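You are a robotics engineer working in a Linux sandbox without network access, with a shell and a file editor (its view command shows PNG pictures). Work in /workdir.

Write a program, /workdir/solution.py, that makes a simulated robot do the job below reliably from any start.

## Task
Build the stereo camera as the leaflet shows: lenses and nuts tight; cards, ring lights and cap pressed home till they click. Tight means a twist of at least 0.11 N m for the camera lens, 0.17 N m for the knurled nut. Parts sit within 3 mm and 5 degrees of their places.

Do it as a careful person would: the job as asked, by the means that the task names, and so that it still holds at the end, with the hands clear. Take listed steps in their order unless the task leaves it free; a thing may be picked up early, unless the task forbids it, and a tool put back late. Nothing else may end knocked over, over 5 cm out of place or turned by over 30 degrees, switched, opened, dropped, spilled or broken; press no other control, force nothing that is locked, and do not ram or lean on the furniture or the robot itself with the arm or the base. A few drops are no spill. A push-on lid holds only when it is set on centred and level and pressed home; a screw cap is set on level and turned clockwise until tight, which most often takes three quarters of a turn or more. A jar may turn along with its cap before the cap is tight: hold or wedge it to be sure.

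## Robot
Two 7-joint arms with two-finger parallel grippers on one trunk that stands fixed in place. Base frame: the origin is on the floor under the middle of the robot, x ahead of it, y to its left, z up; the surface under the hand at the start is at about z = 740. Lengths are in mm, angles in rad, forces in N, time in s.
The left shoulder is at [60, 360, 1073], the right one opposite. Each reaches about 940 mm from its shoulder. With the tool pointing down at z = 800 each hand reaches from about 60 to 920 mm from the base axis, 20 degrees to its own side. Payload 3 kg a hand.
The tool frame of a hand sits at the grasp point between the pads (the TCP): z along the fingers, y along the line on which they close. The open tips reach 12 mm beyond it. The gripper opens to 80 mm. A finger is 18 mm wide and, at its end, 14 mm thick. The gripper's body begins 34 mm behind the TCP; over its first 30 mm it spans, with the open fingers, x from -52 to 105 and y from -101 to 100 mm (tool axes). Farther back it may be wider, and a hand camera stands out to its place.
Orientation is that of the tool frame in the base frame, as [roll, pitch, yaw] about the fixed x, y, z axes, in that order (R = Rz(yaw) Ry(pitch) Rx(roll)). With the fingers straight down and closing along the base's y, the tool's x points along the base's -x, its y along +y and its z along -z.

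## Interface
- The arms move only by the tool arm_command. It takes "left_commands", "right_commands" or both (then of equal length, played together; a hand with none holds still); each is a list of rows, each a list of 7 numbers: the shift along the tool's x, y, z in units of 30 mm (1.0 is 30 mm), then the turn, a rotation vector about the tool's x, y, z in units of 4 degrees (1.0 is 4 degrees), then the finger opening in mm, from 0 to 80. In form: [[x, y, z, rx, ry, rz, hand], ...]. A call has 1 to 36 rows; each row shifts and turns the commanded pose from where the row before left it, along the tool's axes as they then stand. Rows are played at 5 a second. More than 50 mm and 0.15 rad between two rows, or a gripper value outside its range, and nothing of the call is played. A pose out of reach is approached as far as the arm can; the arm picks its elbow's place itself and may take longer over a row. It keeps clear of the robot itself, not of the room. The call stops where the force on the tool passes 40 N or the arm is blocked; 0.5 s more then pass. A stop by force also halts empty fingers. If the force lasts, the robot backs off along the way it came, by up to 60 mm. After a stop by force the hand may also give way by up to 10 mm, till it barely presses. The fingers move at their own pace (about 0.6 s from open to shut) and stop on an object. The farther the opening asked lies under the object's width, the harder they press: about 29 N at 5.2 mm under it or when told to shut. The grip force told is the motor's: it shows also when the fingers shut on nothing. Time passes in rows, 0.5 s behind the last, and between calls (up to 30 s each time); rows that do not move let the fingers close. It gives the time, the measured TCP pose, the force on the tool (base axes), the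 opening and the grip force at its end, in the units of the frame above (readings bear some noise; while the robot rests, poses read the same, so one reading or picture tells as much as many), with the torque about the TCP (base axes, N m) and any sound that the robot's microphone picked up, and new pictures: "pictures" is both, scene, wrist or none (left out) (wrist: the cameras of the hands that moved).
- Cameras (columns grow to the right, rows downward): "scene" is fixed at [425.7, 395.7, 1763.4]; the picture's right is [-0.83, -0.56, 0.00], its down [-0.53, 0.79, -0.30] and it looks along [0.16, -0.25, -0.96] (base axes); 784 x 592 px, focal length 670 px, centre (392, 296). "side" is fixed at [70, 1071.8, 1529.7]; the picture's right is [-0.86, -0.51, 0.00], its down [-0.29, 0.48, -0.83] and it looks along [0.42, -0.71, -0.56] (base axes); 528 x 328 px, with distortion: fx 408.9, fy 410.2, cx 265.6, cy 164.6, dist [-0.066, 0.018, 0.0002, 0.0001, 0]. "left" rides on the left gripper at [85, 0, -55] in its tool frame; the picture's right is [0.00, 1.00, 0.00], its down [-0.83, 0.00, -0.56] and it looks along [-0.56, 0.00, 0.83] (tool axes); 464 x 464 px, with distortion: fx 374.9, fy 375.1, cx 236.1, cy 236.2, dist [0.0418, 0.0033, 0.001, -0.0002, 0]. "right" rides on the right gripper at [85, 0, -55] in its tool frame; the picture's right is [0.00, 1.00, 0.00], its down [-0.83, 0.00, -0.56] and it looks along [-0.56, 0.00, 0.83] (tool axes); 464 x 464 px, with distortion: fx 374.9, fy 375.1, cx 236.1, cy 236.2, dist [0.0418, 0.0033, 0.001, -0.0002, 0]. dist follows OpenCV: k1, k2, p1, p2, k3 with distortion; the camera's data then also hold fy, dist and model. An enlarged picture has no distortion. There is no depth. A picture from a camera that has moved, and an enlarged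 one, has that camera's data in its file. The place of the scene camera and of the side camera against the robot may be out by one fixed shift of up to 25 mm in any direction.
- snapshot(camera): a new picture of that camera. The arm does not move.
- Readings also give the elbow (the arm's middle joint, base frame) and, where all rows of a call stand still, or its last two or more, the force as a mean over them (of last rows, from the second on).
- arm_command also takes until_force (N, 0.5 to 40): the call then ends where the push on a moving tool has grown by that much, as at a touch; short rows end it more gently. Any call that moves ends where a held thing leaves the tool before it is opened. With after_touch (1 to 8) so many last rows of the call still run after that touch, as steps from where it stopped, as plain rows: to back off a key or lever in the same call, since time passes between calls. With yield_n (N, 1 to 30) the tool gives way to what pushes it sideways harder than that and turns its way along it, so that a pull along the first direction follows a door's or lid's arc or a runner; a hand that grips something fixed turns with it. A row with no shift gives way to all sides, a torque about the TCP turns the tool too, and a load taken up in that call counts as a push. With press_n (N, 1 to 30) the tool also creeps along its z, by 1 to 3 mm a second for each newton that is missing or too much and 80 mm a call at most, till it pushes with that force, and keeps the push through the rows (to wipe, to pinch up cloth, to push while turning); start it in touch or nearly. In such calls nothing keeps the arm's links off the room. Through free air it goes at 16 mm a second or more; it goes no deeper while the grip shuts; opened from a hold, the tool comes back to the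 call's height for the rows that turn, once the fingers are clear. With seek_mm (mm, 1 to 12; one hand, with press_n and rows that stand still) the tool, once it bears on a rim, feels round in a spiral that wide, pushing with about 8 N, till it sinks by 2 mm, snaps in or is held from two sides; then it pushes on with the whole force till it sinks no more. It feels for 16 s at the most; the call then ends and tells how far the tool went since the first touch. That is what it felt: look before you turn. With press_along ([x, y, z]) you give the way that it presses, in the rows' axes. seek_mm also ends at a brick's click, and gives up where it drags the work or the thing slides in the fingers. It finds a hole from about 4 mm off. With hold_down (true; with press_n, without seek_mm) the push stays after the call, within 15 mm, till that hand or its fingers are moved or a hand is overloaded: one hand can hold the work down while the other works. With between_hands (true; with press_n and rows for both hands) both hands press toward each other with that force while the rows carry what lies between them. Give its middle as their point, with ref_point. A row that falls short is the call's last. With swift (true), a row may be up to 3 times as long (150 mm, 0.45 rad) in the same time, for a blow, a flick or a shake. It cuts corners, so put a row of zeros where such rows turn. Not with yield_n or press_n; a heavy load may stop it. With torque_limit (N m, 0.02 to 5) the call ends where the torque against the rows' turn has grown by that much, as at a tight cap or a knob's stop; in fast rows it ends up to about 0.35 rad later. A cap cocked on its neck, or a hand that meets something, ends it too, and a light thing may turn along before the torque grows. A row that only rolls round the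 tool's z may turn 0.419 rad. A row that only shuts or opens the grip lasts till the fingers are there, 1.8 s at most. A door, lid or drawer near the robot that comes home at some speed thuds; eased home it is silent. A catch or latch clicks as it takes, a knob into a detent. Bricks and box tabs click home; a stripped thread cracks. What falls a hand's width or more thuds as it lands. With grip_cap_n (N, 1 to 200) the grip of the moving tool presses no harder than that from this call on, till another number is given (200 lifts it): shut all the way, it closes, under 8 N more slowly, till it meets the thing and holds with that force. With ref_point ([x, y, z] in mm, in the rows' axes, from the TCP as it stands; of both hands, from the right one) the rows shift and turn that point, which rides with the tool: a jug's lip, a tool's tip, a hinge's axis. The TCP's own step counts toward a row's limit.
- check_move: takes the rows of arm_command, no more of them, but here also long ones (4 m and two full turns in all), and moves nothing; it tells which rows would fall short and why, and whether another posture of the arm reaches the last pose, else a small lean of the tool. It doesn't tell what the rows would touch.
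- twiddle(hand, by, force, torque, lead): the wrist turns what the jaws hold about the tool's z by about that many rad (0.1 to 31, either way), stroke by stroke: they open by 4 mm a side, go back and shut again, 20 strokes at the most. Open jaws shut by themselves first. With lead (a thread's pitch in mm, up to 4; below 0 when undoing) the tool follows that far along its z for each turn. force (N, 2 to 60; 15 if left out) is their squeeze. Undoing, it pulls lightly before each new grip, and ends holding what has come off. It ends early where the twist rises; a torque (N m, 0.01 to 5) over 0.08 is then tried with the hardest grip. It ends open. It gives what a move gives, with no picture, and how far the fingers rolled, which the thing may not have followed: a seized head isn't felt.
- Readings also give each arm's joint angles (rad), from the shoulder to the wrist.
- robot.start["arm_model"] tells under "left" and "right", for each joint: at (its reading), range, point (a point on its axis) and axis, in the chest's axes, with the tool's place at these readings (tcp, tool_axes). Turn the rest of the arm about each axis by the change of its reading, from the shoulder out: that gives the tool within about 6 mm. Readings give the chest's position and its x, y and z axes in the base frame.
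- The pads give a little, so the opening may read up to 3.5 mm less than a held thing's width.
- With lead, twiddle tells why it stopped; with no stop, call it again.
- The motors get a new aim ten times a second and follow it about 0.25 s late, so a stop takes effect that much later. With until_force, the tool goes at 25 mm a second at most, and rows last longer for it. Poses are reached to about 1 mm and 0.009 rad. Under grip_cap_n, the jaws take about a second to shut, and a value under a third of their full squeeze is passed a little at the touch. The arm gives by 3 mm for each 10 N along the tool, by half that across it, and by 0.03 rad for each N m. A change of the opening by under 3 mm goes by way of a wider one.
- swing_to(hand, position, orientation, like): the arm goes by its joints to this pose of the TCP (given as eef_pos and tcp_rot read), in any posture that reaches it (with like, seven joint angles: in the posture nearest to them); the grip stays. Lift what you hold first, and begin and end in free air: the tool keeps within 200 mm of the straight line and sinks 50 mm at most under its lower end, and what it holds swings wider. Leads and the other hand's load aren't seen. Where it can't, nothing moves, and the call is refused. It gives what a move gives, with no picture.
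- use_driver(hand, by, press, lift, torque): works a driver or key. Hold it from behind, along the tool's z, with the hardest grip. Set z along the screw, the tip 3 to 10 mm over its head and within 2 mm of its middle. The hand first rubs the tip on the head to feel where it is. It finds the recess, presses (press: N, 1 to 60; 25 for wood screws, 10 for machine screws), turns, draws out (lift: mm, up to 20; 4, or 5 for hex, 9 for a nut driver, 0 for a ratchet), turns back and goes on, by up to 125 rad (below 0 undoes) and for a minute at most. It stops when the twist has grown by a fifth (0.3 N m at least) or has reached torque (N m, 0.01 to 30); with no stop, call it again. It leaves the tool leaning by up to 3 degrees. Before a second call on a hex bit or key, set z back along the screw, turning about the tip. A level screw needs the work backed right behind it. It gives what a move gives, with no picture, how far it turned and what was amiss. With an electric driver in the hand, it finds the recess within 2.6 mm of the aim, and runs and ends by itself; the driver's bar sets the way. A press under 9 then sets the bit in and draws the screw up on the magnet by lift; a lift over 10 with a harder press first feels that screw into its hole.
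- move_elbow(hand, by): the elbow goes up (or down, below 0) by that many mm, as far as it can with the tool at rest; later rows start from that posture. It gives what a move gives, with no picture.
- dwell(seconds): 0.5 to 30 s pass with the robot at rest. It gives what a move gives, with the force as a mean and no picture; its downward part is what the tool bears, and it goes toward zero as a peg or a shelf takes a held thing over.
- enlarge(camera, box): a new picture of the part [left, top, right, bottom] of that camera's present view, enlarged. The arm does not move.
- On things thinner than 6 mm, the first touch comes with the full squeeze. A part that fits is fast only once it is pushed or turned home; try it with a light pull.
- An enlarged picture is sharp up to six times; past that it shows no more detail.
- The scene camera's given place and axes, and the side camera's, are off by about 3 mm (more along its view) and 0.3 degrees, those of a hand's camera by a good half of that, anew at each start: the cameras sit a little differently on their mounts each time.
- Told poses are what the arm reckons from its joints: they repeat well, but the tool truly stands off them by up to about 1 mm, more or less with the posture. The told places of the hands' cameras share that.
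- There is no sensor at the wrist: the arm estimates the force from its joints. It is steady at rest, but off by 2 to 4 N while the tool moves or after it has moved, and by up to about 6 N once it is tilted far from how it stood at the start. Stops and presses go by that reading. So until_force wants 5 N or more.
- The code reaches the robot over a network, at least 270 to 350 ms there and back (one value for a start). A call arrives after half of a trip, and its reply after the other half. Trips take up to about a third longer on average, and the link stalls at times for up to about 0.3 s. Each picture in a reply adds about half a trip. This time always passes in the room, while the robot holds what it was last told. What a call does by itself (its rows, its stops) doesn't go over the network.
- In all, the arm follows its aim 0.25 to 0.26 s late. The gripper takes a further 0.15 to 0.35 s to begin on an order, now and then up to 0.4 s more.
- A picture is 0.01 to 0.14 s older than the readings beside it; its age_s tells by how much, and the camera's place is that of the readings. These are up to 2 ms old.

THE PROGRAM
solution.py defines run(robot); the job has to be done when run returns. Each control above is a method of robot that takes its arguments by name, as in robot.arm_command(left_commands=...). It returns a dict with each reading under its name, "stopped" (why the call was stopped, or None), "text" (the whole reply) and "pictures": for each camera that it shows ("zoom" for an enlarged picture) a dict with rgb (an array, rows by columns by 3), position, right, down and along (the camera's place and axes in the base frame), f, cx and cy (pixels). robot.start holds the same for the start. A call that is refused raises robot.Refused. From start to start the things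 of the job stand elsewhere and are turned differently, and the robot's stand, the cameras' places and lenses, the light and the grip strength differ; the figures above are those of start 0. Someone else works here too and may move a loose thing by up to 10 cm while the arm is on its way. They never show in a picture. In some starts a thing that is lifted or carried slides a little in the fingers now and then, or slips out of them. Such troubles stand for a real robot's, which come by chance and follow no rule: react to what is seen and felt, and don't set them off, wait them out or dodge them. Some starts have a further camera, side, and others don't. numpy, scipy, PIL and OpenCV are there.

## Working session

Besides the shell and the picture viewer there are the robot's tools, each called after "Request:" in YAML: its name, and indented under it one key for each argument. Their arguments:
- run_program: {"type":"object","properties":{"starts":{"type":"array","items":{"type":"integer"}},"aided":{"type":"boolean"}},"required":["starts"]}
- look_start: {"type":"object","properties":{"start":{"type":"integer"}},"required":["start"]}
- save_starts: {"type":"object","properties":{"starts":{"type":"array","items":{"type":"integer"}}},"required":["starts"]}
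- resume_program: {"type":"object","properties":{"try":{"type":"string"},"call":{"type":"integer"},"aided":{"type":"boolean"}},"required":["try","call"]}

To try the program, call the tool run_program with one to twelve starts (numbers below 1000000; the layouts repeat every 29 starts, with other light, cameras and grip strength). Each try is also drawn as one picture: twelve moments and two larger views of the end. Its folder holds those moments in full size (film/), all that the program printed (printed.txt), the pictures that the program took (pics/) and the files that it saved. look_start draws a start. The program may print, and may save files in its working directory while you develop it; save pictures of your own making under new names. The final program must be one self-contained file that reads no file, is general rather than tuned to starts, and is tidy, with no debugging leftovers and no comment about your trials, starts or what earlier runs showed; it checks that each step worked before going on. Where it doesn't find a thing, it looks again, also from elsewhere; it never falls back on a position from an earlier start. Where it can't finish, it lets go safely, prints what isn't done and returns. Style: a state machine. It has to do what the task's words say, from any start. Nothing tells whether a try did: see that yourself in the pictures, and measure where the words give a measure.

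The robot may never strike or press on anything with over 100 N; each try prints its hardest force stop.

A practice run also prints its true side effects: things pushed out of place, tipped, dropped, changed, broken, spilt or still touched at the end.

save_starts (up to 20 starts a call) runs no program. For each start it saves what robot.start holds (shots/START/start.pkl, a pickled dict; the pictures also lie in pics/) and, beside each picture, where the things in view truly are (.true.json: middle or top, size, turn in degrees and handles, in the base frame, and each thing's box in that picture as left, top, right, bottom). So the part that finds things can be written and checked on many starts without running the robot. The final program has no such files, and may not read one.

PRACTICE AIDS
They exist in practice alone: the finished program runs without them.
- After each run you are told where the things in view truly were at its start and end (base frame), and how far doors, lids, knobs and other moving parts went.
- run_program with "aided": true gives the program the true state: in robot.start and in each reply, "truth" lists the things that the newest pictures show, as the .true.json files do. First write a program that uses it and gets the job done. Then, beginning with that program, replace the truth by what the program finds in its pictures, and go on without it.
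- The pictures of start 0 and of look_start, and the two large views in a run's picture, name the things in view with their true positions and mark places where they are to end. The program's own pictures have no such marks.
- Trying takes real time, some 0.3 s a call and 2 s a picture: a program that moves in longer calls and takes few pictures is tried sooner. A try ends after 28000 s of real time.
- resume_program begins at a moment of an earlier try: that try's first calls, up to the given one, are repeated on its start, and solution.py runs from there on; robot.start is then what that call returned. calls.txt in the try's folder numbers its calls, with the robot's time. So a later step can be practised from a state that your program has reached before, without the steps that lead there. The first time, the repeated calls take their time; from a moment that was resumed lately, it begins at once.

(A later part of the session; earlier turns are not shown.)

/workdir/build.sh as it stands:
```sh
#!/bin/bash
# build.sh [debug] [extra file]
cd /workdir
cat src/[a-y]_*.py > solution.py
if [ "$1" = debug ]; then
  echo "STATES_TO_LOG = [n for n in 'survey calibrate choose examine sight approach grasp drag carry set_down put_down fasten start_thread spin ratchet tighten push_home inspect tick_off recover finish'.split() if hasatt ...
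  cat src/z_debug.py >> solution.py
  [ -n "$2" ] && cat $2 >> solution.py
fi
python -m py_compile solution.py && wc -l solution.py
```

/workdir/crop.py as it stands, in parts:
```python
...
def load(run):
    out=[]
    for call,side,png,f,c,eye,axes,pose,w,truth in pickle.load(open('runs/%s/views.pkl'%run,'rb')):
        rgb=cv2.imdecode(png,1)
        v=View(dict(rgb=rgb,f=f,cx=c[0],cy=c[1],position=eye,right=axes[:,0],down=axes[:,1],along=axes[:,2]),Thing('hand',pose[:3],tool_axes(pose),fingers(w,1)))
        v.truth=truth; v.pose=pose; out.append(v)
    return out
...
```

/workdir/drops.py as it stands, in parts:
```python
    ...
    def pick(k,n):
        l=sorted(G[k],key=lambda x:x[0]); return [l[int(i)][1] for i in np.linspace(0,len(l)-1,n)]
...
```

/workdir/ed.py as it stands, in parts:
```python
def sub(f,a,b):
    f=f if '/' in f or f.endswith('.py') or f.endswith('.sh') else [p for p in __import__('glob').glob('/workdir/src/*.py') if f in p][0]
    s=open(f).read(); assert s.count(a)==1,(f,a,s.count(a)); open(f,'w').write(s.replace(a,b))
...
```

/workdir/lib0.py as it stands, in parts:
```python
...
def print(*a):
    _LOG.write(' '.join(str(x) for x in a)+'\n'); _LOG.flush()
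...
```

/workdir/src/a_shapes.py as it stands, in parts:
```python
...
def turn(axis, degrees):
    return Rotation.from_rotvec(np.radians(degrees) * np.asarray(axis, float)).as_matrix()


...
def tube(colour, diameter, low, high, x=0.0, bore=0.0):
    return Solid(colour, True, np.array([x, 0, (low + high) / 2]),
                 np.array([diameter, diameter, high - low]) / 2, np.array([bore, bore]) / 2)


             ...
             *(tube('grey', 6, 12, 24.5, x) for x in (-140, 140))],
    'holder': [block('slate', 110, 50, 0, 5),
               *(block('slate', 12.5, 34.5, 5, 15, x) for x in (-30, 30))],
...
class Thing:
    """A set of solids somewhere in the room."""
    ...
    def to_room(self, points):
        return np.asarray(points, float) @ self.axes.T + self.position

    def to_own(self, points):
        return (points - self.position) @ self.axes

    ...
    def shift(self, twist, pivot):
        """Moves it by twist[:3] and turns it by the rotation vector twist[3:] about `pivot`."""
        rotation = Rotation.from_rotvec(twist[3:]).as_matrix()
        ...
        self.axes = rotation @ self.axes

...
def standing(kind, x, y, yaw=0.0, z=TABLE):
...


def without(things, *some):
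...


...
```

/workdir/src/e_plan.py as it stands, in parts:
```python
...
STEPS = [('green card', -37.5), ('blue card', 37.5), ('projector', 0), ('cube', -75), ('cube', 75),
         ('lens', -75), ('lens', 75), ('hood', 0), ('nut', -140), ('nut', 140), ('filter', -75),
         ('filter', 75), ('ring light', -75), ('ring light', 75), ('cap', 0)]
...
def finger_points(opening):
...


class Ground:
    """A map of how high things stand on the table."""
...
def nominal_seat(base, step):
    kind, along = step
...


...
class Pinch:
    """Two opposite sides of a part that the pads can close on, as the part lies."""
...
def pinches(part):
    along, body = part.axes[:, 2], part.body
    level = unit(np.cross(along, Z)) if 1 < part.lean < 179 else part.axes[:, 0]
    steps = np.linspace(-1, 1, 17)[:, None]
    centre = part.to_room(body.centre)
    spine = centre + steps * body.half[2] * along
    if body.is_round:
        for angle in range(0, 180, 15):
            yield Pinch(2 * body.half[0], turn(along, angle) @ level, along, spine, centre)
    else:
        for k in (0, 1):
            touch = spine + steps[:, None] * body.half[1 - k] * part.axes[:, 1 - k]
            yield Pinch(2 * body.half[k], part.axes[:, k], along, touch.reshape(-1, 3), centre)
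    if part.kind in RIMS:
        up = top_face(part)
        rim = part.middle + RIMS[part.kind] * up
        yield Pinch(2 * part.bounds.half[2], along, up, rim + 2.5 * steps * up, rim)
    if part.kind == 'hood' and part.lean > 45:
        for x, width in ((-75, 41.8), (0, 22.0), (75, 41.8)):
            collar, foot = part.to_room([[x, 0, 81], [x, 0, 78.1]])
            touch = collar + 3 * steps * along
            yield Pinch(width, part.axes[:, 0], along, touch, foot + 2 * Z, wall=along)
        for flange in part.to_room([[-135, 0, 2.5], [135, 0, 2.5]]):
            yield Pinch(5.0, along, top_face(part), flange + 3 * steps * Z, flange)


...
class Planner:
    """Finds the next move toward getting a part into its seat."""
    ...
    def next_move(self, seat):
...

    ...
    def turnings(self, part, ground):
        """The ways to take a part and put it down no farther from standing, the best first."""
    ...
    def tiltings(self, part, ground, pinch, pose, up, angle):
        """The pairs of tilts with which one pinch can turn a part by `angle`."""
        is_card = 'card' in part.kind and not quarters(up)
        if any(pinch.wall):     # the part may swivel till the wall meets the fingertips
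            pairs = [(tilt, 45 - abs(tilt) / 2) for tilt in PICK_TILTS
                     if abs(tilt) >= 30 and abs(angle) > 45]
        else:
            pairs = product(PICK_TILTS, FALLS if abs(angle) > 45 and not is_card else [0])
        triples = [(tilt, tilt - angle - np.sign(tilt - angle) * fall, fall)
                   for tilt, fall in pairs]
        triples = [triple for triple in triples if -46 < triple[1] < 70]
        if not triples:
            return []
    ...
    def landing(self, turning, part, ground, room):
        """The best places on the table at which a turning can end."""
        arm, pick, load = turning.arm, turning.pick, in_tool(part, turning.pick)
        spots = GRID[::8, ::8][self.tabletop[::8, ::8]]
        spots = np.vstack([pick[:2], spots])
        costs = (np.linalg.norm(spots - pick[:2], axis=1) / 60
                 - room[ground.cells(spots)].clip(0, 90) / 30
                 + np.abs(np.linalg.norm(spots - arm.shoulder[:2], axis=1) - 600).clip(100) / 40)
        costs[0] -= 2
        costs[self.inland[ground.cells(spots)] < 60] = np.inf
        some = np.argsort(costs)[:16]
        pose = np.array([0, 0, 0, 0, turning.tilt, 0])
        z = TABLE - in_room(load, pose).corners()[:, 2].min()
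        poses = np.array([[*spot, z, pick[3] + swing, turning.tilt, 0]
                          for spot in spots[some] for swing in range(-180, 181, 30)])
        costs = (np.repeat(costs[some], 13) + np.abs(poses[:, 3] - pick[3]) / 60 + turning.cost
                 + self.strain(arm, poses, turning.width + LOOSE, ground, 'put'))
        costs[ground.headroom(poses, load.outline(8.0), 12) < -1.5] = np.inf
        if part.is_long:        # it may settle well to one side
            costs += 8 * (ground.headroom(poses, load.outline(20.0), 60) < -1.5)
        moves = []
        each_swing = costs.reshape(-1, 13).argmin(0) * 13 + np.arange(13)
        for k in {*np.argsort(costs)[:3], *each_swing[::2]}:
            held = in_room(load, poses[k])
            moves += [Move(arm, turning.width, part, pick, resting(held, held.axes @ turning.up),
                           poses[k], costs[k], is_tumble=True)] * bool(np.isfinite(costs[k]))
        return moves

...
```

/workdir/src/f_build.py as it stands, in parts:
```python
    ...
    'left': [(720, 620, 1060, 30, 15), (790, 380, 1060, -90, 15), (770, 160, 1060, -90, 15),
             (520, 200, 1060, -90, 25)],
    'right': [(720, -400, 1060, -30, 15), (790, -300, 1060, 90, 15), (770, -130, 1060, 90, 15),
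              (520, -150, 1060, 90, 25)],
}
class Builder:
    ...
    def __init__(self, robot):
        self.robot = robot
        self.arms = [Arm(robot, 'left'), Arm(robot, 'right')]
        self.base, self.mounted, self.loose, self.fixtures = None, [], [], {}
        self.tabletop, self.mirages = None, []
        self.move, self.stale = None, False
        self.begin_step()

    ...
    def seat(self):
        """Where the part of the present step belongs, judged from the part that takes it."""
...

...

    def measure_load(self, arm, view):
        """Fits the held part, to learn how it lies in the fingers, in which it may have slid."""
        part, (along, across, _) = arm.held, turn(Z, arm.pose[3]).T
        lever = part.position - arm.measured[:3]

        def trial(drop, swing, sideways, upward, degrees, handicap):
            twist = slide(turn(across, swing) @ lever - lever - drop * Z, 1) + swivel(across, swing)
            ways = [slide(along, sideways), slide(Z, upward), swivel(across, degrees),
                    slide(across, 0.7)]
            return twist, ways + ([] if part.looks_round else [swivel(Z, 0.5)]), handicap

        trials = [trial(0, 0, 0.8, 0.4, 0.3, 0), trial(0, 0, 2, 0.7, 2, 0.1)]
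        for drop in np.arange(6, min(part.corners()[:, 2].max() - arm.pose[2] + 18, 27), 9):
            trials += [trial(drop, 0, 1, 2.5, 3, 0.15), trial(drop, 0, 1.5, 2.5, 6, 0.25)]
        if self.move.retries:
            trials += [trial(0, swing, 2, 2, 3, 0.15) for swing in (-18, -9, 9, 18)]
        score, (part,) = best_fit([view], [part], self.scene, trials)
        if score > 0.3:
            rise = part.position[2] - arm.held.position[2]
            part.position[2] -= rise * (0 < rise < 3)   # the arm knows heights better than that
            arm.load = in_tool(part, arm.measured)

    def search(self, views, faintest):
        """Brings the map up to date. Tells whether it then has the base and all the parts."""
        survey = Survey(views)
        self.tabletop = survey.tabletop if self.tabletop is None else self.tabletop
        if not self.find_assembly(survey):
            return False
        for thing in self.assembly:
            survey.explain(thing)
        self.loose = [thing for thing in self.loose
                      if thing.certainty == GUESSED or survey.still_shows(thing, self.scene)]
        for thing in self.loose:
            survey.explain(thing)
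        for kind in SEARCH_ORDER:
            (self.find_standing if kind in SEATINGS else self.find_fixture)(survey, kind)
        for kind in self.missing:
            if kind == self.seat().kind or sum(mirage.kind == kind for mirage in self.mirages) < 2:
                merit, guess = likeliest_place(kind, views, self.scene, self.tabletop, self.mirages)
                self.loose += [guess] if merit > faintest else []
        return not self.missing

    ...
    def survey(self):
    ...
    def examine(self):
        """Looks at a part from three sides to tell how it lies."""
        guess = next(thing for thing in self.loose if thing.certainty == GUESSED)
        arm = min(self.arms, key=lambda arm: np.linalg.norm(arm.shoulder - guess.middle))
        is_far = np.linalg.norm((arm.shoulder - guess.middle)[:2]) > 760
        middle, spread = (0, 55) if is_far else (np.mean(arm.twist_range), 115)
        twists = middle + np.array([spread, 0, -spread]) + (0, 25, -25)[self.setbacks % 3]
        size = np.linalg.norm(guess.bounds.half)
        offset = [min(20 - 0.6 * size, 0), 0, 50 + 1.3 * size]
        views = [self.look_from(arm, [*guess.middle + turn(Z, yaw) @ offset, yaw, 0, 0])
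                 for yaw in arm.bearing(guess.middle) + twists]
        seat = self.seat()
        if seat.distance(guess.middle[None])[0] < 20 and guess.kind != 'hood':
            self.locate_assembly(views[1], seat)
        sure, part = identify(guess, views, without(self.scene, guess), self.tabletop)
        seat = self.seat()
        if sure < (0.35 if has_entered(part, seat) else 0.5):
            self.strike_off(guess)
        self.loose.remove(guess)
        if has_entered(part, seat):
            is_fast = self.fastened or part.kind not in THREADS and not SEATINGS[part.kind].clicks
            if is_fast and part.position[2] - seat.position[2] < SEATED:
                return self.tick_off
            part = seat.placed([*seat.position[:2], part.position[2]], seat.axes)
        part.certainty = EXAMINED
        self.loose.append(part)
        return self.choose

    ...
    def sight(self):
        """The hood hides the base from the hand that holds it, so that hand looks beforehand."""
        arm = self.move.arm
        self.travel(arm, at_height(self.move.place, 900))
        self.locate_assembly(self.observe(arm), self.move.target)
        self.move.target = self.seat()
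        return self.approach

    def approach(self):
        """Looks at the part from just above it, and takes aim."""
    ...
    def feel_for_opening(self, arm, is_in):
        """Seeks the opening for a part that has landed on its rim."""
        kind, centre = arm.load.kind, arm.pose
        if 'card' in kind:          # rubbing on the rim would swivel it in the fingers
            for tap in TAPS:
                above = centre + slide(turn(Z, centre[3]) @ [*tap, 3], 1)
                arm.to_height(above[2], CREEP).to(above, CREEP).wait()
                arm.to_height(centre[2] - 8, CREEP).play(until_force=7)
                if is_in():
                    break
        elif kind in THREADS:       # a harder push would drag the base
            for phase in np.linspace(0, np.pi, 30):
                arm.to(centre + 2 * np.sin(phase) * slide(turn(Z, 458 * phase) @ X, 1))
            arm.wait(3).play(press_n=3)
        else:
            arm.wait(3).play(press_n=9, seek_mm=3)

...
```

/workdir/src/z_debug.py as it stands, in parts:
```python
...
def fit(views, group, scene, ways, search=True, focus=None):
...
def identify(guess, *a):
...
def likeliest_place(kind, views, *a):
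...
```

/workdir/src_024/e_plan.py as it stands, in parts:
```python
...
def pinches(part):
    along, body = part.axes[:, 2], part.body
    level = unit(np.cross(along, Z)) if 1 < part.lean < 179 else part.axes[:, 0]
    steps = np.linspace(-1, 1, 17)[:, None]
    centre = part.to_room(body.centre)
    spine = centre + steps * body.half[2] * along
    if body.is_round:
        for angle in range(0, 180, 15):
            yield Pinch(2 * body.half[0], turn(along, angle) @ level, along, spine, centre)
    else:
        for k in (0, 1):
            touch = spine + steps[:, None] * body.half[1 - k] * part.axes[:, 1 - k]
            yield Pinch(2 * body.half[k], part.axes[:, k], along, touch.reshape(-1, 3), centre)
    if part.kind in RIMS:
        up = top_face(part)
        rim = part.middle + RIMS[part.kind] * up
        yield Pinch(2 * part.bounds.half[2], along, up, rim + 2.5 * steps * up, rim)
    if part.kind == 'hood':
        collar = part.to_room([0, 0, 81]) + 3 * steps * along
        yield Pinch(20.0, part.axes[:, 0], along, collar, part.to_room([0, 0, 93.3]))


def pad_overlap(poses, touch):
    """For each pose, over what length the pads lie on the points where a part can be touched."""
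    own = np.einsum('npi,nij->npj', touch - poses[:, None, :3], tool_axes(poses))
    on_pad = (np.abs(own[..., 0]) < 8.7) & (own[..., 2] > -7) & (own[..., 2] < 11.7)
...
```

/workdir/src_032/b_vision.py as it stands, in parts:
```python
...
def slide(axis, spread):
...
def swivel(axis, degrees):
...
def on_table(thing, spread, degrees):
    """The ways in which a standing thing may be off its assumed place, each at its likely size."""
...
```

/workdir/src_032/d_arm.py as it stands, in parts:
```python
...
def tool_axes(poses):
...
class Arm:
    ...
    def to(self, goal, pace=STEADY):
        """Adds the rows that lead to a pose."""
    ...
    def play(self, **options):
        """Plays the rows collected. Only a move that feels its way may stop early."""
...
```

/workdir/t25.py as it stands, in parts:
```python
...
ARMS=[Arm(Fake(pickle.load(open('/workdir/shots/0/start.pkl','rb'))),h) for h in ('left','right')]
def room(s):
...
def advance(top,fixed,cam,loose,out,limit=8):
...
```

View /workdir/v/a.png

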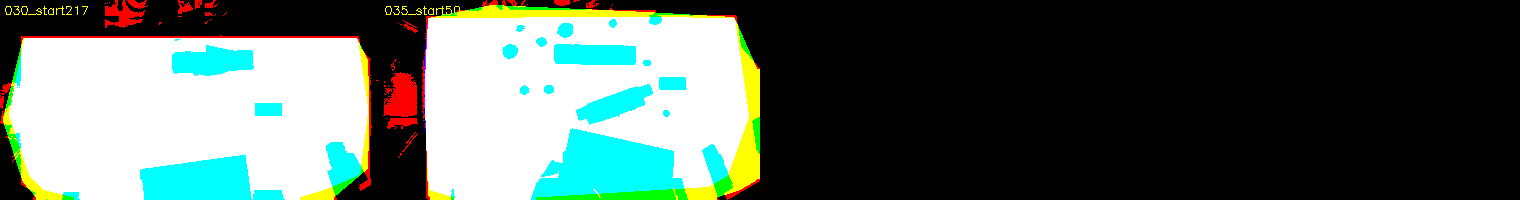

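```bash
cd /workdir && export OMP_NUM_THREADS=1; cp -r src src_035; cat ed.py; python - <<'EOF'
from ed import *
sub('src/a_shapes.py', """    'holder': [""", """    'stud': [tube('grey', 6, 0, 7.5)],      # as much of it as stands above the hood's flange
    'holder': [""")
sub('src/f_build.py', """    def measure_load(self, arm, view):""", """    def locate_stud(self, view, seat):
        \"\"\"Moves a nut's seat to where the stud itself shows, since the hood has some play.\"\"\"
        stud = Thing('stud', seat.position, seat.axes)
        if fit([view], [stud], self.mounted, on_table(stud, 3, 0))[0] > 0.6:
            seat.position = stud.position

    def measure_load(self, arm, view):""")
sub('src/f_build.py', """                move.target = self.seat()
        return self.set_down""", """                move.target = self.seat()
            if move.is_step and arm.load.kind == 'nut':
                self.locate_stud(view, move.target)
        return self.set_down""")
sub('src/f_build.py', """            for phase in np.linspace(0, np.pi, 30):
                arm.to(centre + 2 * np.sin(phase) * slide(turn(Z, 458 * phase) @ X, 1))""",
"""            for phase in np.linspace(0, np.pi, 30):
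                radius = (2 + self.move.retries) * np.sin(phase)
                arm.to(centre + slide(turn(Z, 458 * phase) @ X, radius))""")
sub('src/f_build.py', """             (520, 200, 1060, -90, 25)],""", """             (520, 200, 1060, -90, 25), (540, 560, 1100, 0, 20)],""")
sub('src/f_build.py', """              (520, -150, 1060, 90, 25)],""", """              (520, -150, 1060, 90, 25), (540, -420, 1100, 0, 20)],""")
sub('src/f_build.py', """        self.tabletop, self.mirages = None, []""", """        self.tabletop, self.searched, self.mirages = None, None, []""")
sub('src/f_build.py', """        self.tabletop = survey.tabletop if self.tabletop is None else self.tabletop
""", """        self.searched = survey.tabletop
        self.tabletop = self.searched if self.tabletop is None else self.tabletop
""")
sub('src/f_build.py', "likeliest_place(kind, views, self.scene, self.tabletop, self.mirages)", "likeliest_place(kind, views, self.scene, self.searched, self.mirages)")
sub('src/f_build.py', "identify(guess, views, without(self.scene, guess), self.tabletop)", "identify(guess, views, without(self.scene, guess), self.searched)")
sub('src/e_plan.py', """    if part.kind == 'hood' and part.lean > 45:
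        for x, width in ((-75, 41.8), (0, 22.0), (75, 41.8)):
            collar, foot = part.to_room([[x, 0, 81], [x, 0, 78.1]])
            touch = collar + 3 * steps * along
            yield Pinch(width, part.axes[:, 0], along, touch, foot + 2 * Z, wall=along)
        for flange in part.to_room([[-135, 0, 2.5], [135, 0, 2.5]]):
""", """    if part.kind == 'hood':
        is_lying = part.lean > 45
        for x, width in [(0, 22.0)] + [(-75, 41.8), (75, 41.8)] * is_lying:
            collar, foot = part.to_room([[x, 0, 81], [x, 0, 78.1]])
            touch, centre = collar + 3 * steps * along, foot + (2 if is_lying else 0.7) * Z
            yield Pinch(width, part.axes[:, 0], along, touch, centre, wall=along)
        for flange in part.to_room([[-135, 0, 2.5], [135, 0, 2.5]]) if is_lying else ():
""")
sub('src/e_plan.py', """        if any(pinch.wall):     # the part may swivel till the wall meets the fingertips
""", """        if any(pinch.wall) and part.lean > 45:      # it may swivel till it meets the fingertips
""")
sub('src/e_plan.py', "is_lying = part.lean > 45", "is_lying = bool(part.lean > 45)")
EOF
cat > t27.py <<'EOF'
from t25 import *
top,fixed,cam,loose=room(20)
b=cam[0]; cam=[b]+[nominal_seat(b,s) for s in STEPS[:7]]
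loose=[t for t in loose if t.kind in ('ring light','filter','cap','nut')]
h=standing('hood',804,177,81); h.shift(swivel(h.axes[:,0],15),h.middle); h.position+= [804.5,177.9,787.3]-h.middle
P=Planner(ARMS,cam,loose+[h],fixed,top,[]); seat=nominal_seat(b,STEPS[7])
g=Ground(without(P.things,h))
for t in P.turnings(h,g): print(t.arm.side,t.width,t.pick.round(1),t.tilt,t.cost, h.to_own(t.pick[:3]+finger_points(30)@tool_axes(t.pick).T)[:,2].min())
m=P.next_move(seat); print(m.pick.round(),m.place.round(),m.target.position,m.target.lean,m.is_tumble)
out=[]; advance(top,fixed,cam,loose+[h],out); print(out)
EOF
python t27.py
```

```text
def sub(f,a,b):
    f=f if '/' in f or f.endswith('.py') or f.endswith('.sh') else [p for p in __import__('glob').glob('/workdir/src/*.py') if f in p][0]
    s=open(f).read(); assert s.count(a)==1,(f,a,s.count(a)); open(f,'w').write(s.replace(a,b))
def between(f,a,b,new):
    f=[p for p in __import__('glob').glob('/workdir/src/*.py') if f in p][0]
    s=open(f).read(); i=s.index(a); j=s.index(b,i) if b else len(s); open(f,'w').write(s[:i]+new+s[j:])
left 21.8 [817.6 175.8 837.4  -9.  -22.    0. ] -37.0 14.693983814534926 78.77614807840241
left 21.8 [817.5 175.8 837.1  -9.  -12.    0. ] -27.0 14.710855246574354 78.77614807840227
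left 21.8 [ 817.5  175.8  837.1 -189.    12.    -0. ] 26.999999999999993 14.973376647769642 78.77614807840227
left 21.8 [ 817.6  175.8  837.3 -189.    24.    -0. ] 38.99999999999999 16.482415447822056 78.77614807840234
[680.   0. 789. -90.   0.   0.] [630.   0. 789. -90.   0.   0.] [6.300000e+02 6.123234e-15 7.520000e+02] 0.0 False
['DRAG l:proj>(630,0)', 'l:hood~>(817,175)']
```

```bash
cd /workdir && export OMP_NUM_THREADS=1; python - <<'EOF'
from ed import *
sub('src/e_plan.py', "some = np.argsort(costs)[:16]", "some = np.argsort(costs)[:64 if part.is_long else 16]")
EOF
time python t27.py | tail -2; (time python t25.py 14 1 > v/mc1.txt) 2>&1 | grep real; grep -c step v/mc1.txt; grep -E "FAIL|LOOP" v/mc1.txt; grep plain v/mc1.txt | cut -c1-200; grep -oE " [0-9]+s" v/mc1.txt | sort -n | uniq -c | tail -5
```

```text
[818. 176. 837.  -9. -12.   0.] [660. 376. 834.  -9. -27.   0.] [660.17894279 375.97165825 740.        ] 1.7075472925031877e-06 True
['l:hood~>(660,375)']
real	3m39.516s
406
4 step 8 nut moved lean 0 [989. 413.] rel [-363.  309.] 5s FAIL
5 step 4 cube fell lean 90 [993. 322.] rel [ 322. -312.] 6s DRAG r:proj>(675,81); r:filt>(628,-272); FAIL
11 step 1 blue card fell lean 90 [806. 128.] rel [-87.  72.] 1s FAIL
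11 step 2 projector moved lean 0 [978. 348.] rel [-307.  244.] 2s FAIL
19 step 5 lens moved lean 0 [ 916. -103.] rel [-246. -288.] 5s FAIL
24 step 6 lens moved lean 0 [ 952. -144.] rel [266. 292.] 2s FAIL
1 plain 4s l:lens>(484,64); l:nut>(652,-8)
0 plain 6s r:lens>(652,112); l:nut>(628,-80)
2 plain 3s l:hood>(580,88); l:nut>(580,-8)
3 plain 5s l:hood>(580,-104); l:nut>(604,-32)
4 plain 5s l:hood>(628,424); l:nut>(556,40)
5 plain 4s l:hood>(772,160); l:nut>(724,-104)
7 plain 4s r:hood>(796,-80); r:lens>(556,-56); l:nut>(532,-32)
6 plain 19s l:base>(580,160); l:nut>(556,-8)
8 plain 4s 
10 plain 6s l:hood>(748,520)
9 plain 8s r:lens>(580,184); l:lens>(556,-32); l:hood>(604,352); l:nut>(604,-32)
12 plain 5s l:hood>(820,328)
11 plain 7s r:lens>(580,88); r:lens>(604,-128); l:hood>(700,424)
13 plain 5s l:proj>(508,-80)
14 plain 4s r:lens>(676,136); l:nut>(652,-56)
15 plain 4s r:hood>(556,-104)
16 plain 6s r:lens>(628,-32); l:hood>(724,376)
17 plain 5s r:hood>(772,-104); l:nut>(532,-224)
18 plain 6s l:hood>(508,256); l:nut>(508,-152)
19 plain 4s r:lens>(508,16)
20 plain 8s l:cap>(580,280); l:hood>(796,-56)
21 plain 7s l:hood>(748,208); l:nut>(604,-56)
22 plain 7s l:hood>(460,328); l:nut>(556,-176)
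23 plain 6s l:hood>(580,448); l:cube>(580,16); l:nut>(556,40)
24 plain 5s r:lens>(580,-104); l:hood>(580,-176); l:nut>(604,-104)
25 plain 6s l:hood>(628,520); l:nut>(556,40)
26 plain 5s l:hood>(628,520); l:nut>(628,-56)
28 plain 3s 
27 plain 4s 
      9  5s
      8  6s
      3  7s
      2  8s
      1  19s
real	0m1.916s
user	0m1.756s
sys	0m0.156s
```

```bash
cd /workdir && export OMP_NUM_THREADS=1; ./build.sh debug && awk 'length>100' src/[a-y]_*.py | head; (time timeout 560 python fake.py 2 drop:3,move:filter) 2>&1 | tail -12
```

```text
2499 solution.py
Setback: the projector has left the fingers
Setback: the filter is not where it was thought to be
seated 15 t 920.5000000000417

real	2m11.856s
user	2m10.143s
sys	0m1.102s
```

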